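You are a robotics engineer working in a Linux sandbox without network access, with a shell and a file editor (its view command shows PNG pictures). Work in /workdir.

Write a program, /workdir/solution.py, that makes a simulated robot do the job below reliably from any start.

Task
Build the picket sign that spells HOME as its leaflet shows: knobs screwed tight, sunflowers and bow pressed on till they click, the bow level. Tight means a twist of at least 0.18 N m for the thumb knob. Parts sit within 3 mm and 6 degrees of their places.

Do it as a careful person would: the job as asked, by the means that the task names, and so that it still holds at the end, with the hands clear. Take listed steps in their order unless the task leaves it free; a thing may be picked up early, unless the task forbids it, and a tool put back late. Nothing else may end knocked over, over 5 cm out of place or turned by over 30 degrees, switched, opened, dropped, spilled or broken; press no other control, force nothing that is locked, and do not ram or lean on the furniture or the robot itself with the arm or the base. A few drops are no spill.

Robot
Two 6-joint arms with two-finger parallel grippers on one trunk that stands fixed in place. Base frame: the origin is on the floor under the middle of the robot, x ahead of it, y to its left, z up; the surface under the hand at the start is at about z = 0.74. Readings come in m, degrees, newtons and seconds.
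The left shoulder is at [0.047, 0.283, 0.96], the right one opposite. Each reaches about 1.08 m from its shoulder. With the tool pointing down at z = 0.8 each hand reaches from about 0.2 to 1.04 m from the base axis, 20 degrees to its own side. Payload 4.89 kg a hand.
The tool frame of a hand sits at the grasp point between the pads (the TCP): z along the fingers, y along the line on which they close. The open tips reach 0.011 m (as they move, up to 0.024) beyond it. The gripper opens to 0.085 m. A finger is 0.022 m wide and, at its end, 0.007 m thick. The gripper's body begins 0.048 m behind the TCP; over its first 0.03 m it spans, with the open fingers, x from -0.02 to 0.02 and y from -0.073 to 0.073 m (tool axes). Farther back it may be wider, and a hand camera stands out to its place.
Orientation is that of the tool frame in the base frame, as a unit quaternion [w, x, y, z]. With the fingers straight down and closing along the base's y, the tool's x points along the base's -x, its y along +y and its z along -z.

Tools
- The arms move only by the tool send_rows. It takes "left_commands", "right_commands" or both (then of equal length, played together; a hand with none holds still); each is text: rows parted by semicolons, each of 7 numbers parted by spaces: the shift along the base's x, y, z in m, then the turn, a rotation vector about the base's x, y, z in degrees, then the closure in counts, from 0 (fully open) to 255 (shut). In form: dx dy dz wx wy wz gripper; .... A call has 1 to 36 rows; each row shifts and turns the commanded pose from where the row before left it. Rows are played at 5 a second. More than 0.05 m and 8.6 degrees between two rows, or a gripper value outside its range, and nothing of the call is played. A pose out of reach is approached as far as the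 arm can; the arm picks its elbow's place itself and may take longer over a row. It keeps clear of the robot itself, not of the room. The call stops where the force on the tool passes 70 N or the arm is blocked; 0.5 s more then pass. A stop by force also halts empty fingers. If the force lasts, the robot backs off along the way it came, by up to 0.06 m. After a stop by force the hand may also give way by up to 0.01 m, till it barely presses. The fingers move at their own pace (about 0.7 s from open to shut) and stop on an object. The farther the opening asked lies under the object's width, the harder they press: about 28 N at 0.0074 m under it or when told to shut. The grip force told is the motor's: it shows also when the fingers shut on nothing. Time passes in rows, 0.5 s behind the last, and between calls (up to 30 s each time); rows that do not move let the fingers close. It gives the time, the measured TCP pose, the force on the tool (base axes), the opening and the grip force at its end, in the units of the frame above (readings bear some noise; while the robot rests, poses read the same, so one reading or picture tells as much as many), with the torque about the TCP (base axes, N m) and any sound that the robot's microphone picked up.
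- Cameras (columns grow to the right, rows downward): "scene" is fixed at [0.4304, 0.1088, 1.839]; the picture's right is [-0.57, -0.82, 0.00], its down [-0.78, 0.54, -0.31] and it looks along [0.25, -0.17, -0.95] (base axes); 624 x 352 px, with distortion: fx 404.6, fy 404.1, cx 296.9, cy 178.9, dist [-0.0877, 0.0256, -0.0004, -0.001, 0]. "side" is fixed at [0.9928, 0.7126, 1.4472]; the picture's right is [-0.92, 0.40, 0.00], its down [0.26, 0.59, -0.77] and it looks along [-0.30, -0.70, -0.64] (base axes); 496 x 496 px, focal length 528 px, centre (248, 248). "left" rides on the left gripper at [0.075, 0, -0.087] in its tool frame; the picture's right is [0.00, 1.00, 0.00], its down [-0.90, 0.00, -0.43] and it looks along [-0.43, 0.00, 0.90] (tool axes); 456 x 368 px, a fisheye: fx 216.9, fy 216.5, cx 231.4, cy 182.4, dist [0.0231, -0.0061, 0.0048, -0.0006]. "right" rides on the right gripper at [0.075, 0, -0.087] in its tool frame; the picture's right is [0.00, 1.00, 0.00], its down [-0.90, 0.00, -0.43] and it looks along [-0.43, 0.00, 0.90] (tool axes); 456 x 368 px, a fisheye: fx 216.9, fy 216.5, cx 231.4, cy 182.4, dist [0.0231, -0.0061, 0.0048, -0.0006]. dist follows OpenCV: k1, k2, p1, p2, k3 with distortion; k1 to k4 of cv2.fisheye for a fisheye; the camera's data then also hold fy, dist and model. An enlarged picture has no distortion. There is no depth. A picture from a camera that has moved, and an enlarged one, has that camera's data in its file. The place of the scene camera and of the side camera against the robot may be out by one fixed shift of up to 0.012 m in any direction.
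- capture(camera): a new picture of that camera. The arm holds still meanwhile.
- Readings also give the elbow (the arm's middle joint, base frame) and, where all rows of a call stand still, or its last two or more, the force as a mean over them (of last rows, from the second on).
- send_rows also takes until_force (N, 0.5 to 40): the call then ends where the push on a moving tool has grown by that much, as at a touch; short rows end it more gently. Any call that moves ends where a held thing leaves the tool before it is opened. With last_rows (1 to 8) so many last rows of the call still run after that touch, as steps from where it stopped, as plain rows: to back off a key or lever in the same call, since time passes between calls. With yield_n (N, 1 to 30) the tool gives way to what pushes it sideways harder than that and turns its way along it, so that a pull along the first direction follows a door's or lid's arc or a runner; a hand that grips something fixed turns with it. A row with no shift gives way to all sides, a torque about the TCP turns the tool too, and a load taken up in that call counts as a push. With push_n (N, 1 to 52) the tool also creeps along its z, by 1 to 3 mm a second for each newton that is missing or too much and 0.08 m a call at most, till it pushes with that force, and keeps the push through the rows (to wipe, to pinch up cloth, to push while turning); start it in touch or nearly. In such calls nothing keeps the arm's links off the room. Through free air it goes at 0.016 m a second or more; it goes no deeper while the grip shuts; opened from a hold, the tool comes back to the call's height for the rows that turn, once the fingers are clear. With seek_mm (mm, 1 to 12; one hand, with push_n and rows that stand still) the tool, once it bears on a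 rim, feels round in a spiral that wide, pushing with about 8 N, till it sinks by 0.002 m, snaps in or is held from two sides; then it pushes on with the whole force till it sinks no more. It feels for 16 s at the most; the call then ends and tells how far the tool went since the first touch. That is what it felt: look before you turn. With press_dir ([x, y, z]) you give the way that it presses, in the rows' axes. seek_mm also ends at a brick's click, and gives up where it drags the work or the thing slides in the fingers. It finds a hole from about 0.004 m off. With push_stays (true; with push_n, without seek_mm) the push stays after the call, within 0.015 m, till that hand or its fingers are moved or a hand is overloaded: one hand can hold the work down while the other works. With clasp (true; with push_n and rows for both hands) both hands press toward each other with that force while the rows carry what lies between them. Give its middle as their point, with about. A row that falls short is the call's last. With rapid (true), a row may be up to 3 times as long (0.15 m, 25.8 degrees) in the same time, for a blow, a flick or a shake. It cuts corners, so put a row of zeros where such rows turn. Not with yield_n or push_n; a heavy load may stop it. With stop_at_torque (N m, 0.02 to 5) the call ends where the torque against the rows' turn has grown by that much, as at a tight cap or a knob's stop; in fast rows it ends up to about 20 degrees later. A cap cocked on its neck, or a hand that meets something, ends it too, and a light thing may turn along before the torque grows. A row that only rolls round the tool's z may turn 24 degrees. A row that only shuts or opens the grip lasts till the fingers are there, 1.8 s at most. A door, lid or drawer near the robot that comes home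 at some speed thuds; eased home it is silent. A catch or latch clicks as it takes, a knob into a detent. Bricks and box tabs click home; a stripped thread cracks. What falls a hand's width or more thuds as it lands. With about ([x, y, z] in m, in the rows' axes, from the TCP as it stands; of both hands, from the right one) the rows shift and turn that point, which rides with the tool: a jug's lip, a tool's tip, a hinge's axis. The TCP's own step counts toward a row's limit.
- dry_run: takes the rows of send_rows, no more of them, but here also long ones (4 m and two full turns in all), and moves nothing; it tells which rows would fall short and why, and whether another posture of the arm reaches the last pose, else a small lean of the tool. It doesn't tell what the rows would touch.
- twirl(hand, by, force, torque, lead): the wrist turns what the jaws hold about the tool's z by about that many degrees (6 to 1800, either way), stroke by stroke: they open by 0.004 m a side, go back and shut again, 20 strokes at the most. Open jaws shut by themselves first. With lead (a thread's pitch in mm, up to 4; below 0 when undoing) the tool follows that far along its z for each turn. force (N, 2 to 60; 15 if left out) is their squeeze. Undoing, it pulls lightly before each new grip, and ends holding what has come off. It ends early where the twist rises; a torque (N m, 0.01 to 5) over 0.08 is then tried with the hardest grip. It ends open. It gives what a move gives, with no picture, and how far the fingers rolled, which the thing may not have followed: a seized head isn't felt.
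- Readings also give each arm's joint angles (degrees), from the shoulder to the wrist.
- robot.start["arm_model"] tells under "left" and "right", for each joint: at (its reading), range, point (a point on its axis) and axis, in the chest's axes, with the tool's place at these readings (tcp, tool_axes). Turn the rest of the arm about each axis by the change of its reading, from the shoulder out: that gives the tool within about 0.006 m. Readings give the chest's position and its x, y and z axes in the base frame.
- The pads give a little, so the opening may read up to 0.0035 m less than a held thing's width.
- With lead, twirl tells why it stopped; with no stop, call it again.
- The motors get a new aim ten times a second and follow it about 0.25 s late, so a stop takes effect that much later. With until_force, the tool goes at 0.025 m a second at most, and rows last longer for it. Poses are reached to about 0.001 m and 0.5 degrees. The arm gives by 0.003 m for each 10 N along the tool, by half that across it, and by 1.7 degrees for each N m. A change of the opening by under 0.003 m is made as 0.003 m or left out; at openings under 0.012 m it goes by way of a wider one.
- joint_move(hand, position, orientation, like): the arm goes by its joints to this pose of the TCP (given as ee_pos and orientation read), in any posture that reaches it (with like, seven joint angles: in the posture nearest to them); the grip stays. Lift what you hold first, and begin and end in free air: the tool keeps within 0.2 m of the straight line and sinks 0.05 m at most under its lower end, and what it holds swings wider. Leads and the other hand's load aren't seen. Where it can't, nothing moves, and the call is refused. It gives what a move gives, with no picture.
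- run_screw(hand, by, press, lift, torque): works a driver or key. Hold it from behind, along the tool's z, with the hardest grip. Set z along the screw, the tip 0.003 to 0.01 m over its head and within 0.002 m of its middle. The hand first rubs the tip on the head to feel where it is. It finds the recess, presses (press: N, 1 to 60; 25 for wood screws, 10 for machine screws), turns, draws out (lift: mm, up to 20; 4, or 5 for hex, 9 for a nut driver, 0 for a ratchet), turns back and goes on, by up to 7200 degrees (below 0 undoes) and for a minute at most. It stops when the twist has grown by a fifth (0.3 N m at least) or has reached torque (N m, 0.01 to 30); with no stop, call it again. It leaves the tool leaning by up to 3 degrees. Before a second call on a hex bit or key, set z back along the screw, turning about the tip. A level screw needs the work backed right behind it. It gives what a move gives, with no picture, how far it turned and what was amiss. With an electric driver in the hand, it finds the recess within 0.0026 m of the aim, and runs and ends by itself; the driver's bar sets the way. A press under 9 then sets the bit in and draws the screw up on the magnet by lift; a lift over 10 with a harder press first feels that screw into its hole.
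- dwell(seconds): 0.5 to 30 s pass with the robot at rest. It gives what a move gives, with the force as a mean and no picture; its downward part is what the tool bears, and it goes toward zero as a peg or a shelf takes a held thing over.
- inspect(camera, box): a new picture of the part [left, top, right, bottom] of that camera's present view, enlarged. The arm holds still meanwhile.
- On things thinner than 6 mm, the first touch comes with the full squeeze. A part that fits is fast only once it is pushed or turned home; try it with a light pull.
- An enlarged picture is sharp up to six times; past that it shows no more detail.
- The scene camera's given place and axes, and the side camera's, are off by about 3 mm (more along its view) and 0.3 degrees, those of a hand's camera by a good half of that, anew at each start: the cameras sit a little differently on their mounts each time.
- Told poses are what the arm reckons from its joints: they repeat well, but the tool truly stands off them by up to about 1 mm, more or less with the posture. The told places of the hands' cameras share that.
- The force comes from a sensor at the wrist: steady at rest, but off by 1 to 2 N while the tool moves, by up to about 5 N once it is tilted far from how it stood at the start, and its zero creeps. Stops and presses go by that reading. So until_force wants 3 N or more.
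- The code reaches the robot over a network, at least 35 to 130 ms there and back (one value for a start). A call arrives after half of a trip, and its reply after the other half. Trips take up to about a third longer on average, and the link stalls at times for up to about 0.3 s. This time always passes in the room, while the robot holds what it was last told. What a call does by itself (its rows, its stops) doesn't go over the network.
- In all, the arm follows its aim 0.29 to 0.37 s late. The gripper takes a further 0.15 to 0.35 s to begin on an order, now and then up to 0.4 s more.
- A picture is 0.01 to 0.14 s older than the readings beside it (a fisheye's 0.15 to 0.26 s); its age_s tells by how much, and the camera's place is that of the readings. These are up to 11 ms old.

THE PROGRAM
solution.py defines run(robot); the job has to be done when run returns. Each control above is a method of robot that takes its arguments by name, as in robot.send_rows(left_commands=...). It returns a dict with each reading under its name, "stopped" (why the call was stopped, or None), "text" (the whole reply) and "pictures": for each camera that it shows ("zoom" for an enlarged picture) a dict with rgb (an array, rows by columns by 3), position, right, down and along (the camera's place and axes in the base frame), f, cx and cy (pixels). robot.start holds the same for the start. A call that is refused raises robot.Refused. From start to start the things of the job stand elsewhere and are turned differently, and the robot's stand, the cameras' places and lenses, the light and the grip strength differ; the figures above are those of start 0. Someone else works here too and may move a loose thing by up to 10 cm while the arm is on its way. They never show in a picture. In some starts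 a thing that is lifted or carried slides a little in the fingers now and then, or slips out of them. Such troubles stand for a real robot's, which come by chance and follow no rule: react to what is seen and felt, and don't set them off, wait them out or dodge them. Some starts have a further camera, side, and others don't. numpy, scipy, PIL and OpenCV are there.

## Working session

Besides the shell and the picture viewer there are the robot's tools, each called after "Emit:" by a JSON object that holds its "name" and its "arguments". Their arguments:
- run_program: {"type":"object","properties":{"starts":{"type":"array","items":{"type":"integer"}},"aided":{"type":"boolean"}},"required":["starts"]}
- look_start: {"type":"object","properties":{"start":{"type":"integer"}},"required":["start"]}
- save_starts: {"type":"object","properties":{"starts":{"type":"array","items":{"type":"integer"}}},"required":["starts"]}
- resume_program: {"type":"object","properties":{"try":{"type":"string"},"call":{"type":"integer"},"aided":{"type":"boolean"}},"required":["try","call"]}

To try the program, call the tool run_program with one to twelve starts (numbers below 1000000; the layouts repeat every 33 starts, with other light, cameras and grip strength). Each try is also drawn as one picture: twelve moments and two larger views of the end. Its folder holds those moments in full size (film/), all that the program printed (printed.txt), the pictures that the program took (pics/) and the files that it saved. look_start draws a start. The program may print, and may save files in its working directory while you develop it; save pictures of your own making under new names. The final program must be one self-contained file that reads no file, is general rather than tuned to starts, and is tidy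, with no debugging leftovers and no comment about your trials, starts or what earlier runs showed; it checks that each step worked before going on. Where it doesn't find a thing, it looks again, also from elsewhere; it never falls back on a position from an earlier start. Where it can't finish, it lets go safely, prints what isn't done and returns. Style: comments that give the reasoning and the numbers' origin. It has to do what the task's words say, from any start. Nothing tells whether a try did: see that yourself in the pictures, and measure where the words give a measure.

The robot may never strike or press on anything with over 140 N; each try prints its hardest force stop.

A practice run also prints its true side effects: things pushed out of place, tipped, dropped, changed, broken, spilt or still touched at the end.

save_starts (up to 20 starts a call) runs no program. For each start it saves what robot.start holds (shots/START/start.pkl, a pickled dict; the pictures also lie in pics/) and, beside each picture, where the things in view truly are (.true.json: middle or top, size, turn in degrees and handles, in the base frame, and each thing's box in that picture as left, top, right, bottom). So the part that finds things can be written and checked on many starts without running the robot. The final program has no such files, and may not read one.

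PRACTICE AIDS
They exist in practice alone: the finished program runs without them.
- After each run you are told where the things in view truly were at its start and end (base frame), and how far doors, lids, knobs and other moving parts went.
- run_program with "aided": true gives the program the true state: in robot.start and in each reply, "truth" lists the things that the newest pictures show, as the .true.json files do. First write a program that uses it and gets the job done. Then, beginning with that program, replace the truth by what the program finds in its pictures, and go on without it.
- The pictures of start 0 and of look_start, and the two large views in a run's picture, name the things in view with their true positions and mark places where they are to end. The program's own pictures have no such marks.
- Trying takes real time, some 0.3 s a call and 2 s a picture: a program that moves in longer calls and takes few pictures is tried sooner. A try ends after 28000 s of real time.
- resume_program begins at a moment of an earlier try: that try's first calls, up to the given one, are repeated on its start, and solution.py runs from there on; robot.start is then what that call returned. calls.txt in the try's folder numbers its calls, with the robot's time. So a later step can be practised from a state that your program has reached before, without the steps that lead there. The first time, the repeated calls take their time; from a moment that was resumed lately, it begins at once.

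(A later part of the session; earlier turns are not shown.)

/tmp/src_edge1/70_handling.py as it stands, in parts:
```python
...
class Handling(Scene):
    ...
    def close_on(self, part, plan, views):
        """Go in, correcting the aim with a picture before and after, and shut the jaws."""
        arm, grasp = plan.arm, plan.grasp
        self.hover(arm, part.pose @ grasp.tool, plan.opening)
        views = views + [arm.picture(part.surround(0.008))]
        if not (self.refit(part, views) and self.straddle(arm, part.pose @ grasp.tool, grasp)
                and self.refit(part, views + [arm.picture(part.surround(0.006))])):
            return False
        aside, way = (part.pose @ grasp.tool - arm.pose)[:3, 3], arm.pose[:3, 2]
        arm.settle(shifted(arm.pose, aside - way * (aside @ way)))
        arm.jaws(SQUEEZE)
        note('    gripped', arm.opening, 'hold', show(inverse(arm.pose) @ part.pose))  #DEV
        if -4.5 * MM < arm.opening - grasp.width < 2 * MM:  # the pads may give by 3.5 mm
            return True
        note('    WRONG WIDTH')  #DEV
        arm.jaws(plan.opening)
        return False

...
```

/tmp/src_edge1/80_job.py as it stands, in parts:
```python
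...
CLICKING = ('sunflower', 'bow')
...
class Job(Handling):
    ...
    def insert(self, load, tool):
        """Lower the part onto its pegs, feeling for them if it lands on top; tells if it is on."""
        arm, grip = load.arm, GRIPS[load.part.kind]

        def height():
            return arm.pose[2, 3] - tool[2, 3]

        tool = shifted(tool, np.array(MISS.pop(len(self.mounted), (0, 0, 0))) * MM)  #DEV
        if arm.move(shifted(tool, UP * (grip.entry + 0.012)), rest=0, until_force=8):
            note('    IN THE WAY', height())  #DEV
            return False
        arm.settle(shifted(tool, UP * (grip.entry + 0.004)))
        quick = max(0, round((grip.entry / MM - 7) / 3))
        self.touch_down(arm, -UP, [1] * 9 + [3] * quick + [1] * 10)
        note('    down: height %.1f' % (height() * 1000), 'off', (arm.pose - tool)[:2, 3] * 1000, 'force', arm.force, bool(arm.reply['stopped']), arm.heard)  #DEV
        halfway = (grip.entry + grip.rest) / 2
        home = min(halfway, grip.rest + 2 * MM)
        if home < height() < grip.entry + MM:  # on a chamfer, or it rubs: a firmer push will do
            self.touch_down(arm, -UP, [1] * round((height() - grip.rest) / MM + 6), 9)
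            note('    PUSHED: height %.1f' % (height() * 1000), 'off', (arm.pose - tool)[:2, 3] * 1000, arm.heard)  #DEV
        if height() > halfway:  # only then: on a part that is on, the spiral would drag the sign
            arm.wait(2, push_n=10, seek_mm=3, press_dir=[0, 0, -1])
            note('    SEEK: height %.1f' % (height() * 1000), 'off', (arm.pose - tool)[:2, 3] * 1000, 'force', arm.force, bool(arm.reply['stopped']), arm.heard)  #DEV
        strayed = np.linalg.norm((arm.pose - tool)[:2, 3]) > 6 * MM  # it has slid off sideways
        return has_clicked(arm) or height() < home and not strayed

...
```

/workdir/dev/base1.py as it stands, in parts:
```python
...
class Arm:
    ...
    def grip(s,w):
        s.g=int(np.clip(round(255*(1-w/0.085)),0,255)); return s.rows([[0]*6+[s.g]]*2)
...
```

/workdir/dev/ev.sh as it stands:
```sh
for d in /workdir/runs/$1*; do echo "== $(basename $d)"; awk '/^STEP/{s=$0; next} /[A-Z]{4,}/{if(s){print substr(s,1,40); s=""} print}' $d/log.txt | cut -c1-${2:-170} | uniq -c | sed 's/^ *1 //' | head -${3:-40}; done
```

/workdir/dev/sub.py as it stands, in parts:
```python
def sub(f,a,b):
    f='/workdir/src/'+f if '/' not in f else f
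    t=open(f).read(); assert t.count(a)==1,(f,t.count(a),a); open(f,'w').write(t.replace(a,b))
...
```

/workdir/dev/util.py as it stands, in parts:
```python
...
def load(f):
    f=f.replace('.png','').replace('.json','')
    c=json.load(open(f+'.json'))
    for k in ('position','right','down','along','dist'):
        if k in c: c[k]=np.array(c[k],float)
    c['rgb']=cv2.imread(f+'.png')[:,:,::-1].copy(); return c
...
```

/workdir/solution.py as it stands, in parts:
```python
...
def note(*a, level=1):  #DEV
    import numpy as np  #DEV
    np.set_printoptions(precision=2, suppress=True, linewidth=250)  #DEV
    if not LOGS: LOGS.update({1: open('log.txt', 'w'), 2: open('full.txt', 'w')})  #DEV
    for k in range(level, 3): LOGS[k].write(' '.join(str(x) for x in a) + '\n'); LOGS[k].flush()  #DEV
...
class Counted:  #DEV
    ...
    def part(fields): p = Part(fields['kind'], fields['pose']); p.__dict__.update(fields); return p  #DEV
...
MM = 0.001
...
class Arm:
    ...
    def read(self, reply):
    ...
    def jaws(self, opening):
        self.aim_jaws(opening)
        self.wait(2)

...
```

```bash
cd /workdir; head -5 runs/040_start134/calls.txt; awk '{$1="";$2="";print}' runs/040_start134/calls.txt | cut -c1-100 | sort | uniq -c | sort -rn | head; grep -n "force \[" runs/040_start134/full.txt | awk -F'force \\[' '{split($2,a,/[\] ]+/); for(i in a) if (a[i]+0>35||a[i]+0<-35) {print; break}}' | cut -c1-220 | head; cat src/50_arm.py
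```

```text
1 2.5 s send_rows
2 4.7 s send_rows
3 8.4 s send_rows
4 8.5 s capture
5 11.2 s send_rows
    792   s send_rows
    492   s dry_run
    306   s inspect
     41   s capture
     12   s twirl
823:    twirl: sunk 1.1 force [-1.09 -0.97  0.51] {'stops so far': '1, the hardest at 70 N', 'fingers rolled': 1070.0, 'strokes': 7}
825:    twirl: sunk 3.0 force [-0.89 -1.95  0.53] {'stops so far': '1, the hardest at 70 N', 'fingers rolled': 900.0, 'strokes': 6}
827:    twirl: sunk 2.5 force [-1.02 -1.69  0.41] {'stopped': 'the twist at the wrist rose to the torque asked for', 'stops so far': '1, the hardest at 70 N', 'fingers rolled': 201.0, 'strokes': 4}
897:    twirl: sunk 1.7 force [-0.84 -1.81  0.3 ] {'stops so far': '1, the hardest at 70 N', 'fingers rolled': 1070.0, 'strokes': 7}
899:    twirl: sunk 3.3 force [-1.24 -2.02  0.48] {'stops so far': '1, the hardest at 70 N', 'fingers rolled': 900.0, 'strokes': 6}
901:    twirl: sunk 3.1 force [-1.52 -2.26  0.56] {'stopped': 'the twist at the wrist rose to the torque asked for', 'stops so far': '1, the hardest at 70 N', 'fingers rolled': 201.0, 'strokes': 4}
1017:    twirl: sunk 2.2 force [-0.11 -0.21 -0.3 ] {'stops so far': '1, the hardest at 70 N', 'fingers rolled': 1100.0, 'strokes': 7}
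1019:    twirl: sunk 4.4 force [-0.05 -0.31 -0.06] {'stops so far': '1, the hardest at 70 N', 'fingers rolled': 900.0, 'strokes': 6}
1021:    twirl: sunk 4.2 force [-0.42 -0.43 -0.3 ] {'stopped': 'the twist at the wrist rose to the torque asked for', 'stops so far': '1, the hardest at 70 N', 'fingers rolled': 128.0, 'strokes': 3}
1094:    twirl: sunk 2.8 force [-0.19 -0.74 -0.22] {'stops so far': '1, the hardest at 70 N', 'fingers rolled': 1040.0, 'strokes': 7}


# ---------------------------------------------------------------- one arm with its camera

DOWN = np.diag([-1.0, 1.0, -1.0])  # fingers down, closing along y, camera on the robot's side
FULL_OPENING = 0.085
LEFT_THE_TOOL = 'left the tool'  # the robot's words for a thing that has slipped out
LINK_ROOM = 0.07  # the wrist's housing stands about 0.06 m out from the forearm's line
STRAIGHT = 0.9945  # the arm's stretch with the elbow still bent by 12 degrees

# stretch: 1 for a straight arm; bearing: the first joint's turn; twist: the last one's; out and
# low: how far to its side and how far down the forearm's end reaches.
Posture = collections.namedtuple('Posture', 'stretch bearing twist out low')


class Dropped(Exception):
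    """The carried part has left the jaws."""


def lean_and_spin(axes):
    """A tool orientation as a lean (rotation vector) after a spin about the vertical."""
    lean = swing(-UP, axes[:, 2])
    return lean, heading(rot(lean).T @ axes @ DOWN)


def rows_through(poses):
    return [np.r_[b[:3, 3] - a[:3, 3], rotvec(b[:3, :3] @ a[:3, :3].T)]
            for a, b in zip(poses, poses[1:])]


class Arm:
    def __init__(self, robot, side):
        self.robot, self.side, self.sense = robot, side, 1 if side == 'left' else -1
        self.load, self.heard = None, ''
        start = robot.start
        self.read(start)
        self.closure = 0
        self.tint, self.level = None, 0  # the board's colour, and its brightness in a whole picture
        self.lens = start['pictures'][side]
        model = start['arm_model'][side]
        chest = frame(start['chest position'], np.array(start['chest axes']).T)
        self.base = carry(chest, model['point'][0])
        axes = np.array([self.lens[name] for name in ('right', 'down', 'along')], float).T
        self.mount = inverse(self.pose) @ frame(self.lens['position'],
                                                Rotation.from_matrix(axes).as_matrix())
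        # Till the room has been seen, no link goes farther out than the shoulder already stands.
        self.bound = self.sense * self.base[1] + LINK_ROOM

    def read(self, reply):
        w, x, y, z = reply[self.side + '_orientation']
        axes = Rotation.from_quat([x, y, z, w]).as_matrix()
        self.pose = frame(reply[self.side + '_ee_pos'], axes)
        self.force = np.array(reply.get(self.side + '_mean force', reply[self.side + '_ft_force']))
        self.heard += str(reply.get('heard') or '')
        self.torque = np.array(reply[self.side + '_ft_torque'])  #DEV
        self.opening = reply[self.side + '_width']
        self.reply = reply
        note('   ', self.side[0], reply['time_s'], (self.pose[:3, 3] * 1000).round(1), 'f', self.force.round(1), 'tq', self.torque, 'w', self.opening, extras(reply) or '', level=2)  #DEV
        return reply

    def posture(self, pose):
        """The arm's shape with the tool at a pose.

        From the arm's model: 0.242 m from the wrist to the TCP, wrist links of 0.1 and 0.134 m,
        and 0.817 m of upper arm and forearm.
        """
        wrist = pose[:3, 3] - 0.242 * pose[:3, 2] - self.base
        aside = np.arcsin(min(1.0, 0.134 / np.hypot(*wrist[:2])))
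        bearing = np.arctan2(wrist[1], wrist[0]) + self.sense * aside
        across = np.array([-np.sin(bearing), np.cos(bearing), 0.0])
        link = unit(np.cross(pose[:3, 2], across))
        span = wrist - 0.1 * link
        span -= across * (span @ across)
        return Posture(stretch=np.linalg.norm(span) / 0.817, bearing=np.degrees(bearing),
                       twist=np.degrees(np.arctan2(-link @ pose[:3, 1], -link @ pose[:3, 0])),
                       out=self.sense * (self.base + span)[1] + LINK_ROOM,
                       low=(self.base + span)[2] - LINK_ROOM)

    def reaches(self, pose, planning=True):
        """Within reach, with the wrist off its stops at 175 degrees and the forearm off the wall
        and the kit. A plan leaves a little to spare for the corrections that follow."""
        arm, used = self.posture(pose), not planning
        return (0.25 < arm.stretch < STRAIGHT + 0.004 * used and abs(arm.twist) < 168 + 6 * used
                and arm.out <= self.bound + 0.003 * used and arm.low > TABLE_Z + 0.07 - 0.01 * used)

    def nearest(self, pose):
        """The pose, drawn in from the end of the arm's reach and from the wall as far as needed."""
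        for _ in range(200):
            arm = self.posture(pose)
            if arm.stretch > STRAIGHT:
                pose = shifted(pose, -0.003 * rot_z(arm.bearing)[:, 0])
            elif arm.out > self.bound:
                pose = shifted(pose, [0, -0.003 * self.sense, 0])
            else:
                break
        return pose

    def path(self, start, goal, step=0.045):
        """Poses on the straight way, spinning the way round that the wrist's stops allow."""
        ends = []
        for pose in (start, goal):
            lean, spin = lean_and_spin(pose[:3, :3])
            arm = self.posture(pose)
            spin += 360 * round((arm.twist + arm.bearing - spin) / 360)
            ends.append(np.r_[pose[:3, 3], lean, spin])
        change = ends[1] - ends[0]
        turn = np.linalg.norm(change[3:6]) + abs(change[6])
        count = int(np.ceil(max(np.linalg.norm(change[:3]) / step, turn / 8.2, 1e-6)))
        stations = ends[0] + change * np.linspace(0, 1, count + 1)[:, None]
        return [frame(s[:3], rot(s[3:6]) @ rot_z(s[6]) @ DOWN) for s in stations]

    def commands(self, rows):
        """Rows of six numbers with the present closure, as the robot takes them."""
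        return {self.side + '_commands': '; '.join(
            ' '.join(f'{value:.5f}' for value in row) + f' {self.closure}' for row in rows)}

    def play(self, rows, **options):
        """Send rows; returns why they stopped, if so."""
        for first in range(0, len(rows), 36):
            self.read(self.robot.send_rows(**self.commands(rows[first:first + 36]), **options))
            stopped = self.reply['stopped'] or ''
            if 'out of reach' in self.reply['text']: note('    FELL SHORT', [l for l in self.reply['text'].split('\n') if 'out of reach' in l])  #DEV
            # Jaws that have shut by 5 mm more are empty, even before the robot says so.
            if self.load and (LEFT_THE_TOOL in stopped or self.opening < self.load.width - 0.005):
                raise Dropped
            if stopped:
                return stopped
        return ''

    def move(self, *goals, step=0.045, rest=2, **options):
        """Go through poses; the still rows at the end let the arm and its pictures catch up."""
        rows = [row for start, goal in zip((self.pose,) + goals, goals)
                for row in rows_through(self.path(start, goal, step))]
        return self.play(rows + [np.zeros(6)] * rest, **options)

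    def strides(self, *goals):
        """The same way in long rows, for a dry run."""
        legs = [self.path(start, goal, 1) for start, goal in zip((self.pose,) + goals, goals)]
        return [row for leg in legs for row in rows_through(leg[:-1:7] + leg[-1:])]

    def settle(self, goal):
        """The joints move in steps of about 1 mm at the tool, so try again if it lands far off."""
        for _ in range(4):
            self.move(goal, rest=1)
            if (np.linalg.norm((self.pose - goal)[:2, 3]) < 0.5 * MM
                    and np.linalg.norm(rotvec(self.pose[:3, :3] @ goal[:3, :3].T)) < 0.3):
                break

    def slide(self, shift, step=0.03, rest=0, **options):
        """Shift the commanded pose, so that a press keeps its force and the aim its correction."""
        count = max(1, int(np.ceil(np.linalg.norm(shift) / step)))
        row = np.r_[np.asarray(shift, float) / count, 0, 0, 0]
        return self.play([row] * count + [np.zeros(6)] * rest, **options)

    def wait(self, rows, **options):
        return self.play([np.zeros(6)] * rows, **options)

    def aim_jaws(self, opening):
        self.closure = int(np.clip(round(255 * (1 - opening / FULL_OPENING)), 0, 255))

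    def jaws(self, opening):
        self.aim_jaws(opening)
        self.wait(2)

    def picture(self, points=None):
        """A whole picture, or an enlarged one that takes in the points (six times at most)."""
        if points is None:
            shot = self.robot.capture(camera=self.side)['pictures'][self.side]
        else:
            whole = View(self.lens, self.pose, self.mount, self.opening)
            size = np.array(whole.rgb.shape[1::-1])
            # Beyond 150 px from the middle an undistorted picture would get too coarse.
            pixels = np.clip(whole.project(points), whole.centre - 150, whole.centre + 150)
            middle = (pixels.min(0) + pixels.max(0)) / 2
            half = max(np.ptp(pixels, axis=0).max() / 2, size[0] / 14)
            box = np.r_[np.maximum(middle - half, 0), np.minimum(middle + half, size - 1)]
            reply = self.robot.inspect(camera=self.side, box=[int(value) for value in box])
            shot = reply['pictures']['zoom']
        view = View(shot, self.pose, self.mount, self.opening)
        self.tint = self.tint or board_tint(view)
        if points is None:
            view.paint, self.level = paint(view, self.tint, 0)
        else:  # with no board in view, a dark part may pass for it; shade takes a quarter at most
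            view.paint = paint(view, self.tint, 0.75 * self.level)[0]
        if self.load:
            self.load.part.pose = self.load.pose
        view.load = self.load.part.bodies if self.load else []
        keep(self, shot, view)  #DEV
        return view
```

```bash
cd /workdir; n=$(grep -n "stops so far" runs/040_start134/full.txt | head -1 | cut -d: -f1); sed -n "$((n-42)),$((n+14))p" runs/040_start134/full.txt | grep -v "bore\|view " | cut -c1-230
```

```text
    l 166.3 [685.7 235.4 780.4] f [-0.3 -1.6  0.3] tq [ 0.23 -0.04  0.01] w 0.0679 
      shows 34 covered 0.97 share 0.83
    refit [685.4 235.6 756.9] tilt 0.2 head -0.08
    l 167.8 [685.7 235.4 780.3] f [-0.3 -1.4  0.3] tq [ 0.2  -0.04  0.01] w 0.0679 
    l 170.2 [685.4 235.6 780.5] f [-0.5 -1.   2.3] tq [ 0.21 -0.07  0.02] w 0.0521 
    gripped 0.0521 hold [ 0.2  0.  23.6] tilt 179.6 head 179.85
    in hand 35 shift [ 0.1  -0.09 -0.28] turn [-0.04  0.14 -0.03] share 0.83 w 0.0521
    l 172.2 [684.8 235.7 809.6] f [-0.4 -0.8 -0.6] tq [ 0.12 -0.06  0.  ] w 0.0521 
    l 174.8 [737.6  23.8 856.7] f [-0.  -1.6  0.5] tq [ 0.08 -0.02  0.01] w 0.0379 {'stopped': 'stopped in row 11 (left hand): the held thing left the tool; the commanded pose is now the measured one', 'stopped in row 11 (left han
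    DROPPED at [737.5  23.8 833.4] tilt 0.4 head -0.05 174.8
    l 176.7 [737.4  23.7 856.6] f [-0.6 -0.4  0.5] tq [ 0.02 -0.05  0.01] w 0.0564 
    l 179.0 [749.5  24.  917. ] f [-0.5 -0.8  0.6] tq [ 0.15 -0.03  0.  ] w 0.0852 
    refind [(0.83, [-12.0, 60.0], 0.0, 'green picket')]
    l 181.7 [708.7 144.  873.8] f [-0.5 -0.9  0.3] tq [ 0.21 -0.05  0.02] w 0.0852 
    l 184.1 [788.2  24.1 874.7] f [-0.4 -0.8  0.6] tq [ 0.05 -0.08  0.01] w 0.0852 
      beside 0.50 0.51
      flat 0.50 [737.1  83.3 750.8] tilt 0.0 head -0.05 free 0.75 [736.6  83.3 761.5] tilt 28.7 head -0.06
      shows 37 covered 0.98 share 0.92
      shows 38 covered 0.98 share 0.72
  located green picket [736.6  83.3 761.5] tilt 28.7 head -0.06 share 0.75 views 36 
  plan direct left (0, 52, 0, -40, [-0.0, -1.9, 3.5]) pitch 0 open 68 cost 5.4 goal [737.5 -31.3 763. ] tilt 0.0 head -0.15
    l 200.1 [697.2 116.  825.1] f [-1.7 -1.   1.7] tq [ 0.33 -0.25  0.12] w 0.0684 
      shows 39 covered 0.98 share 0.86
    refit [736.7  83.3 761.5] tilt 28.8 head -0.06
    l 201.5 [696.  107.6 808.8] f [-2.   0.1  1.7] tq [ 0.14 -0.26  0.13] w 0.0684 
    l 202.6 [697.  107.3 809. ] f [-2.2 -0.5  1. ] tq [ 0.17 -0.28  0.14] w 0.0684 
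    l 205.4 [697.1  93.7 785.9] f [-2.  -0.7  1.7] tq [ 0.24 -0.25  0.13] w 0.0684 
    l 206.5 [697.4  94.5 785.2] f [-2.  -0.6  1.7] tq [ 0.22 -0.26  0.12] w 0.0684 
    l 207.6 [696.   94.2 785.3] f [-2.1 -0.8  1.2] tq [ 0.22 -0.27  0.13] w 0.0684 
    l 208.8 [696.   94.3 785.3] f [-1.9 -0.9  1. ] tq [ 0.22 -0.24  0.11] w 0.0684 
    l 209.9 [697.3  94.9 785.4] f [-2.1 -0.8  0.7] tq [ 0.18 -0.27  0.12] w 0.0684 
      shows 40 covered 0.96 share 0.85
    refit [736.6  83.3 761.5] tilt 28.9 head -0.05
    l 211.4 [697.1  93.8 785.3] f [-1.9 -0.7  1.1] tq [ 0.2  -0.24  0.1 ] w 0.0684 
    l 212.5 [696.2  94.3 786.4] f [-2.4 -0.4  1.2] tq [ 0.16 -0.32  0.14] w 0.0684 
    l 213.9 [696.6  94.4 792.9] f [-3.4  0.3  6.1] tq [ 0.17 -0.25  0.11] w 0.0 {'stopped': 'stopped in row 1 (left hand): the force on the tool passed its limit at 70 N (the readings are from after the stop); the commanded pose i
    gripped 0.0 hold [-39.9   5.4  33. ] tilt 179.7 head 179.96
    WRONG WIDTH
    l 215.9 [696.7  94.  794.1] f [-1.9 -0.5  1.4] tq [ 0.21 -0.23  0.1 ] w 0.0679 {'stops so far': '1, the hardest at 70 N'}
    l 217.0 [696.2 113.  828.5] f [-2.  -0.8  0.8] tq [ 0.2  -0.27  0.12] w 0.0679 {'stops so far': '1, the hardest at 70 N'}
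    l 220.6 [748.7  87.  928.4] f [-1.2 -0.8  0.2] tq [ 0.11 -0.14  0.  ] w 0.0852 {'stops so far': '1, the hardest at 70 N'}
    refind [(0.85, [-12.0, -1.0], 0.0, 'green picket')]
    l 223.2 [677.6 100.6 874.5] f [-0.8 -0.9  0.3] tq [ 0.16 -0.09  0.02] w 0.0852 {'stops so far': '1, the hardest at 70 N'}
    l 225.7 [818.3  71.7 874.1] f [-0.6 -0.8  0.3] tq [ 0.07 -0.15  0.01] w 0.0852 {'stops so far': '1, the hardest at 70 N'}
      beside 0.44 0.43
      flat 0.44 [739.2  83.9 751.8] tilt 0.1 head -0.07 free 0.70 [737.3  84.  761.4] tilt 27.3 head -0.03
      shows 42 covered 0.96 share 0.84
```

```bash
cd /workdir; for r in 132 133 135 136 137 138 139; do sh dev/ev.sh 040_start$r 120 90 | grep -v "TEST DROP\|DROPPED" | awk '/^STEP/{s=$0; next} {if(s){print substr(s,1,26); s=""} print}'; done | cut -c1-125; grep -n SQUEEZE src/*.py; grep -h "gripped" runs/040*/log.txt runs/027*/log.txt| awk '{printf "%.0f\n",$2*1000}' | sort -n | uniq -c | tr '\n' ';'
```

```text
== 040_start132
STEP 0 white picket (0, 99
    PUSHED: height 0.4 off [0.41 0.28] 
STEP 2 white picket (0, -3
  plan RESTAGE right (90, 15.6, 0, 0, [0.0, -0.0, 0.0]) pitch -20 open 32 cost 7.8 goal [ 635. -313.  757.] tilt 0.0 hea
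STEP 6 knob (62.0, 99.0, 1
  plan RESTAGE left (180, 27.2, 0, 0, [-0.0, 0.0, 0.0]) pitch 50 open 43 cost 4.7 goal [798.6 164.7 752.8] tilt 25.0 hea
STEP 14 H (0, 99.0, 9.0) t
  plan RESTAGE left (270, 56, 0, 0, [0.0, -0.0, 0.0]) pitch 15 open 72 cost 2.9 goal [678.7 198.  749. ] tilt 0.0 head -
STEP 16 M (0, -33.0, 9.0) 
  plan RESTAGE right (90, 56, 0, 10, [-0.0, -2.6, -5.4]) pitch -120 open 72 cost 38.9 goal [ 672.5 -221.4  773. ] tilt 7
  plan RESTAGE right (90, 56, 0, 10, [0.0, -0.0, -0.0]) pitch -135 open 72 cost 39.7 goal [ 672.5 -221.4  773.8] tilt 90
    EDGE? bar 0.30 ['1.22 [ 672.2 -221.4  773.2] tilt 89.8 head -0.92', '1.13 [ 672.2 -221.4  773.2] tilt 89.8 head 179.
  plan RESTAGE right (90, 56, 0, 0, [0.0, -0.0, 0.0]) pitch -60 open 72 cost 10.2 goal [ 672.5 -221.4  763.3] tilt 35.0 
STEP 17 E (0, -99.0, 9.0) 
  plan RESTAGE right (90, 56, 0, 0, [-0.0, 0.0, 0.0]) pitch 30 open 72 cost 5.8 goal [ 672.9 -221.4  751.2] tilt 5.0 hea
== 040_start133
STEP 3 green picket (0, -9
  plan RESTAGE right (270, 15.6, 0, 0, [0.0, 0.0, 0.0]) pitch -20 open 32 cost 5.8 goal [ 579. -282.  757.] tilt 0.0 hea
STEP 13 sunflower (-62.0, 
    MOVED
STEP 17 E (0, -99.0, 9.0) 
  plan RESTAGE right (270, 56, 0, 0, [-0.0, -0.0, -2.0]) pitch -135 open 72 cost 42.7 goal [ 863.1 -246.3  764.8] tilt 9
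    EDGE? bar 0.30 ['1.24 [ 863.  -247.   764.9] tilt 89.8 head 0.01', '1.14 [ 863. -261.  765.] tilt 90.2 head 0.01']
  plan RESTAGE right (270, 56, 0, 0, [0.0, 0.0, 0.0]) pitch -60 open 72 cost 9.4 goal [ 623.2 -186.1  763.3] tilt 35.0 h
== 040_start135
== 040_start136
STEP 13 sunflower (-62.0, 
  plan RESTAGE right (0, 37, 0, 0, [-1.3, 0.0, -1.5]) pitch -120 open 53 cost 34.1 goal [ 555.9 -174.   763. ] tilt 75.0
STEP 17 E (0, -99.0, 9.0) 
  plan RESTAGE right (90, 56, 0, 0, [-0.0, 0.0, 0.0]) pitch 30 open 72 cost 5.4 goal [ 673.3 -172.1  751.2] tilt 5.0 hea
STEP 18 bow (18.0, 33.0, 3
  plan RESTAGE left (180, 46, 0, 0, [0.0, 0.0, -0.0]) pitch -80 open 62 cost 8.6 goal [709.8 247.3 756.1] tilt 35.0 head
== 040_start137
STEP 1 green picket (0, 33
    PUSHED: height 0.6 off [ 0.87 -0.21] 
STEP 13 sunflower (-62.0, 
  plan RESTAGE right (0, 37, 0, 0, [-0.4, 0.0, -6.0]) pitch -130 open 53 cost 43.0 goal [ 571.6 -223.   766.1] tilt 85.0
  plan RESTAGE right (0, 37, 0, 0, [-0.0, 0.0, 0.0]) pitch -50 open 53 cost 5.7 goal [ 511.6 -222.2  752.9] tilt 25.0 he
STEP 15 wreath (0, 33.0, 9
    EDGE? bar 0.30 ['0.55 [604.5  76.9 792.1] tilt 63.6 head 61.09', '0.55 [603.2  76.3 793.2] tilt 65.3 head -114.22']
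  plan RESTAGE left (270, 56, 0, -10, [-0.0, 0.0, 0.0]) pitch -45 open 72 cost 7.4 goal [575.1 195.5 757.5] tilt 20.0 he
    MOVED
STEP 16 M (0, -33.0, 9.0) 
  plan RESTAGE right (270, 56, 0, -10, [-0.0, 0.0, -0.0]) pitch -105 open 64 cost 35.8 goal [ 573.7 -224.4  770.5] tilt 
STEP 17 E (0, -99.0, 9.0) 
  plan RESTAGE right (90, 56, 0, 0, [-0.0, 0.0, 0.0]) pitch 30 open 72 cost 6.2 goal [ 572.2 -224.   751.2] tilt 5.0 hea
== 040_start138
STEP 1 green picket (0, 33
    EDGE? bar 0.30 ['0.91 [687.4  32.3 788.9] tilt 89.5 head 0.26', '0.91 [687.1  41.4 789.1] tilt 90.5 head 0.22']
  plan RESTAGE left (0, 9.0, 90, 0, [-0.0, -0.0, 0.0]) pitch 0 open 25 cost 8.5 goal [634.  286.  780.5] tilt 65.0 head 
STEP 4 rail (62.0, 0, 9.0)
    BLOCKED 0.005219842103313282 True
STEP 7 knob (-62.0, 99.0, 
  plan RESTAGE left (180, 27.2, 0, 0, [-0.0, 0.0, 0.0]) pitch 30 open 43 cost 4.3 goal [676.6 165.4 749.8] tilt 5.0 head
STEP 12 sunflower (62.0, -
    BLOCKED 0.007438761850691212 True
  plan RESTAGE right (210, 37, 0, 0, [-4.8, 0.0, 3.6]) pitch 30 open 53 cost 9.0 goal [ 615.6 -224.6  749.8] tilt 5.0 he
STEP 14 H (0, 99.0, 9.0) t
  plan RESTAGE left (90, 56, 0, 0, [0.0, -0.0, -2.0]) pitch -135 open 72 cost 40.4 goal [558.7 196.7 773.8] tilt 90.0 he
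    EDGE? bar 0.30 ['1.30 [558.7 197.1 773.7] tilt 89.5 head -0.38', '1.21 [558.8 211.1 773.9] tilt 90.5 head -0.38']
  plan RESTAGE left (90, 56, 0, 0, [0.0, -0.0, 0.0]) pitch -60 open 72 cost 7.2 goal [678.7 195.5 763.3] tilt 35.0 head 
STEP 15 wreath (0, 33.0, 9
    PUSHED: height 5.9 off [0.14 1.25] 
    SEEK: height 1.5 off [-0.36  1.25] force [ 0.82 -0.7   6.79] True 
STEP 17 E (0, -99.0, 9.0) 
  plan RESTAGE right (270, 56, 0, 0, [0.0, 0.0, -2.0]) pitch -135 open 72 cost 43.0 goal [ 614.3 -224.1  773.8] tilt 90.
    EDGE? bar 0.30 ['1.35 [ 614.1 -224.1  773.3] tilt 89.5 head 28.37', '1.25 [ 614.1 -224.1  773.3] tilt 89.5 head 28.3
  plan RESTAGE right (270, 56, 0, 0, [0.0, 0.0, 0.0]) pitch -60 open 72 cost 9.4 goal [ 674.3 -224.6  763.3] tilt 35.0 h
STEP 18 bow (18.0, 33.0, 3
    PUSHED: height 2.8 off [0.22 0.08] 
    PUSHED: height 4.9 off [0.27 0.29] 
    SEEK: height 5.5 off [-2.63  1.89] force [-0.68  2.11  7.03] True 
    PUSHED: height 2.2 off [0.26 0.25] 
    SET ASIDE
== 040_start139
STEP 4 rail (62.0, 0, 9.0)
    MOVED
STEP 5 rail (-62.0, 0, 9.0
    MOVED
  plan RESTAGE right (270, 26, 15, 135, [-0.0, 0.0, 0.0]) pitch 0 open 34 cost 12.3 goal [498. -13. 763.] tilt 0.0 head 
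    BLOCKED 0.004714324220750808 True
  plan RESTAGE right (90, 26, -30, 0, [-0.0, 0.0, 0.0]) pitch 20 open 34 cost 12.2 goal [498.  -13.  769.2] tilt 0.0 hea
    BLOCKED 0.005498362347813532 True
  plan RESTAGE right (90, 26, -15, -135, [-0.0, 0.0, 0.0]) pitch 0 open 34 cost 13.6 goal [498. -13. 763.] tilt 0.0 head
src/70_handling.py:6:SQUEEZE = 0.0  # the opening that asks for the full grip
src/70_handling.py:226:        arm.jaws(SQUEEZE)
src/80_job.py:194:            arm.jaws(SQUEEZE)
      1 0;      1 9;      3 12;      6 16;     62 26;     84 27;      1 34;      1 35;     40 36;     52 37;     22 46;      1 48;     94 50;     95 52;     32 56;
```

```bash
cd /workdir; awk '/^STEP 18/{p=1} p' runs/040_start138/log.txt | cut -c1-170 | head -70; grep -h "down: height" runs/02[5-8]*/log.txt runs/034*/log.txt runs/040*/log.txt | wc -l; for d in runs/02[5-8]* runs/034* runs/040*; do awk '/^STEP 18/{p=1} p' $d/log.txt | grep -m1 "down: height" | awk '{printf "%s ",$3}'; done
```

```text
STEP 18 bow (18.0, 33.0, 34.7) t 2630.9
    refind [(0.57, [4.0, 4.0], 30.0, 'bow')]
      poses ['0.78@0', '0.51@179', '0.73@1', '0.74@1', '0.73@1', '0.50@179', '0.51@179']
      shows 358 covered 0.78 share 0.85
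      shows 359 covered 0.67 share 0.88
  located bow [945.6 219.9 740.7] tilt 0.0 head 27.62 share 0.74 views 357 
  plan direct left (270, 11.4, 0, 0, [0.0, -0.0, 0.0]) pitch 0 open 27 cost 2.1 goal [704.8  17.8 797.7] tilt 0.0 head -0.50
      shows 360 covered 0.79 share 0.91
    refit [945.8 219.9 740.4] tilt 0.0 head 27.54
      shows 361 covered 0.80 share 0.86
    refit [945.8 220.  740.2] tilt 0.0 head 27.53
    gripped 0.0123 hold [ 0.3  0.3 26.1] tilt 179.7 head 89.95
    in hand 362 shift [-0.01  0.04 -0.08] turn [-0.02 -0.09 -0.04] share 0.74 w 0.0123
    sign [363] [-0.47 -0.14  0.22] turn 0.26 share 0.62 397
    in hand 364 shift [ 0.47 -0.04 -2.03] turn [-0.03 -0.89 -0.17] share 0.83 w 0.0123
    host 365 [ 0.46 -0.51  0.  ] share 0.95 45 
    down: height 2.8 off [0.22 0.18] force [0.2 0.1 0.3] True 
    PUSHED: height 2.8 off [0.22 0.08] 
    sign [366] [0.11 0.08 0.27] turn -0.03 share 0.61 388
    in hand 367 shift [ 0.65  0.01 -2.39] turn [-0.01 -2.3   0.15] share 0.80 w 0.0123
    host 368 [ 0.44 -0.64  0.  ] share 0.91 44 
    down: height 5.1 off [0.27 0.29] force [-0.2  1.   0.7] True 
    PUSHED: height 4.9 off [0.27 0.29] 
    SEEK: height 5.5 off [-2.63  1.89] force [-0.68  2.11  7.03] True 
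    sign [369] [-0.41 -0.2   0.23] turn 0.16 share 0.61 381
    in hand 370 shift [-0.34  0.04  2.65] turn [-0.02  3.05 -0.14] share 0.90 w 0.0123
    host 371 [-0.37 -0.01 -0.  ] share 0.80 28 
    down: height 2.3 off [0.26 0.25] force [0.1 0.1 0.9] True 
    PUSHED: height 2.2 off [0.26 0.25] 
    SET ASIDE
    in hand 372 shift [-0.22 -0.01  0.6 ] turn [0.02 1.7  0.09] share 0.98 w 0.0123
    refind [(0.56, [-5.0, -2.0], 170.0, 'bow')]
      poses ['0.84@0', '0.79@1', '0.79@1', '0.79@1', '0.79@1', '0.55@179', '0.55@179']
      shows 374 covered 0.77 share 0.84
      shows 375 covered 0.71 share 0.88
  located bow [945.7 253.3 741.1] tilt 0.0 head 179.98 share 0.79 views 373 
  plan direct left (180, 46, 0, 0, [-0.0, -0.0, 0.0]) pitch 0 open 62 cost 0.0 goal [703.8  17.7 797.7] tilt 0.0 head 179.89
      shows 376 covered 0.71 share 0.84
    refit [945.7 253.3 740.9] tilt 0.1 head 179.99
      shows 377 covered 0.78 share 0.87
    refit [945.9 253.4 740.5] tilt 0.1 head -179.98
    gripped 0.0459 hold [-0.3  0.1 24.8] tilt 179.8 head -0.25
    in hand 378 shift [-0.08  0.17 -0.  ] turn [-0.01 -0.01  0.26] share 0.74 w 0.0459
    sign [379] [0.07 0.28 0.13] turn -0.03 share 0.63 479
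    in hand 380 shift [-0.62 -0.09  0.56] turn [ 0.   -0.96 -0.11] share 0.91 w 0.0459
    host 381 [-0.39 -0.41 -0.  ] share 0.75 152 
    down: height 0.4 off [ 0.2  -0.24] force [ 0.6 -0.3  0.2] True 
    press: sunk 1.5 force [-1.3   2.94 17.78] snap
    sign [382] [ 0.12 -0.21  0.16] turn -0.00 share 0.68 570
    check 383 [-0.67 -0.4 ] turn -0.15 shares [0.75]
    sign [385, 386] [0.09 0.17 0.2 ] turn -0.02 share 0.60 613
      shows 385 covered 1.00 share 0.76
      shows 385 covered 1.00 share 0.86
      shows 385 covered 0.74 share 0.89
      shows 385 covered 0.71 share 0.81
      shows 385 covered 0.98 share 0.84
      shows 385 covered 0.99 share 0.51
      shows 385 covered 0.72 share 0.80
    sign [387, 388] [0.01 0.37 0.04] turn -0.10 share 0.66 576
      shows 387 covered 1.00 share 0.86
      shows 387 covered 1.00 share 0.91
      shows 387 covered 0.72 share 0.77
      shows 387 covered 0.72 share 0.77
      shows 387 covered 1.00 share 0.85
      shows 387 covered 0.99 share 0.84
1035
0.4 0.4 0.3 0.5 0.1 0.1 0.4 0.1 0.2 0.4 0.3 0.1 1.0 0.1 0.2 0.3 1.7 -0.0 -0.1 -0.1 0.0 1.4 -0.1 -0.1 0.1 0.2 0.3 -0.1 0.1 0.3 -0.2 -0.2 0.3 -0.5 -0.2 0.7 0.1 0.3 0.1 -0.0 0.9 -0.2 0.2 0.3 2.8 0.3 
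```

```bash
cd /workdir; cat > /tmp/e7.py <<'EOF'
exec(open('/workdir/dev/sub.py').read())
sub('70_handling.py','''SQUEEZE = 0.0  # the opening that asks for the full grip
''','''# The jaws are asked for this much less than a part's width: 7.4 mm give the full grip, and the pads
# may give by 3.5 mm. Told to shut, jaws that miss would run on into whatever is beside the part.
SQUEEZE = 0.012
''')
sub('70_handling.py','arm.jaws(SQUEEZE)','arm.jaws(grasp.width - SQUEEZE)')
sub('80_job.py','arm.jaws(SQUEEZE)','arm.jaws(load.grasp.width - SQUEEZE)')
sub('80_job.py','''        home = min(halfway, grip.rest + 2 * MM)
''','''        home = halfway if load.part.kind in CLICKING else min(halfway, grip.rest + 2 * MM)
''')
sub('70_handling.py',"""note('    gripped', arm.opening, 'hold',""","""note('    gripped', arm.opening, arm.reply[arm.side + '_grasp_force'], 'hold',""")
EOF
python3 /tmp/e7.py; python3 build.py; awk 'length>100 && !/#DEV$/' solution.py
```

```text
2489 lines
            if STEEP < tilt(fit.pose) < (100 if part.kind == 'rail' else 180):  # its faces are alike
```

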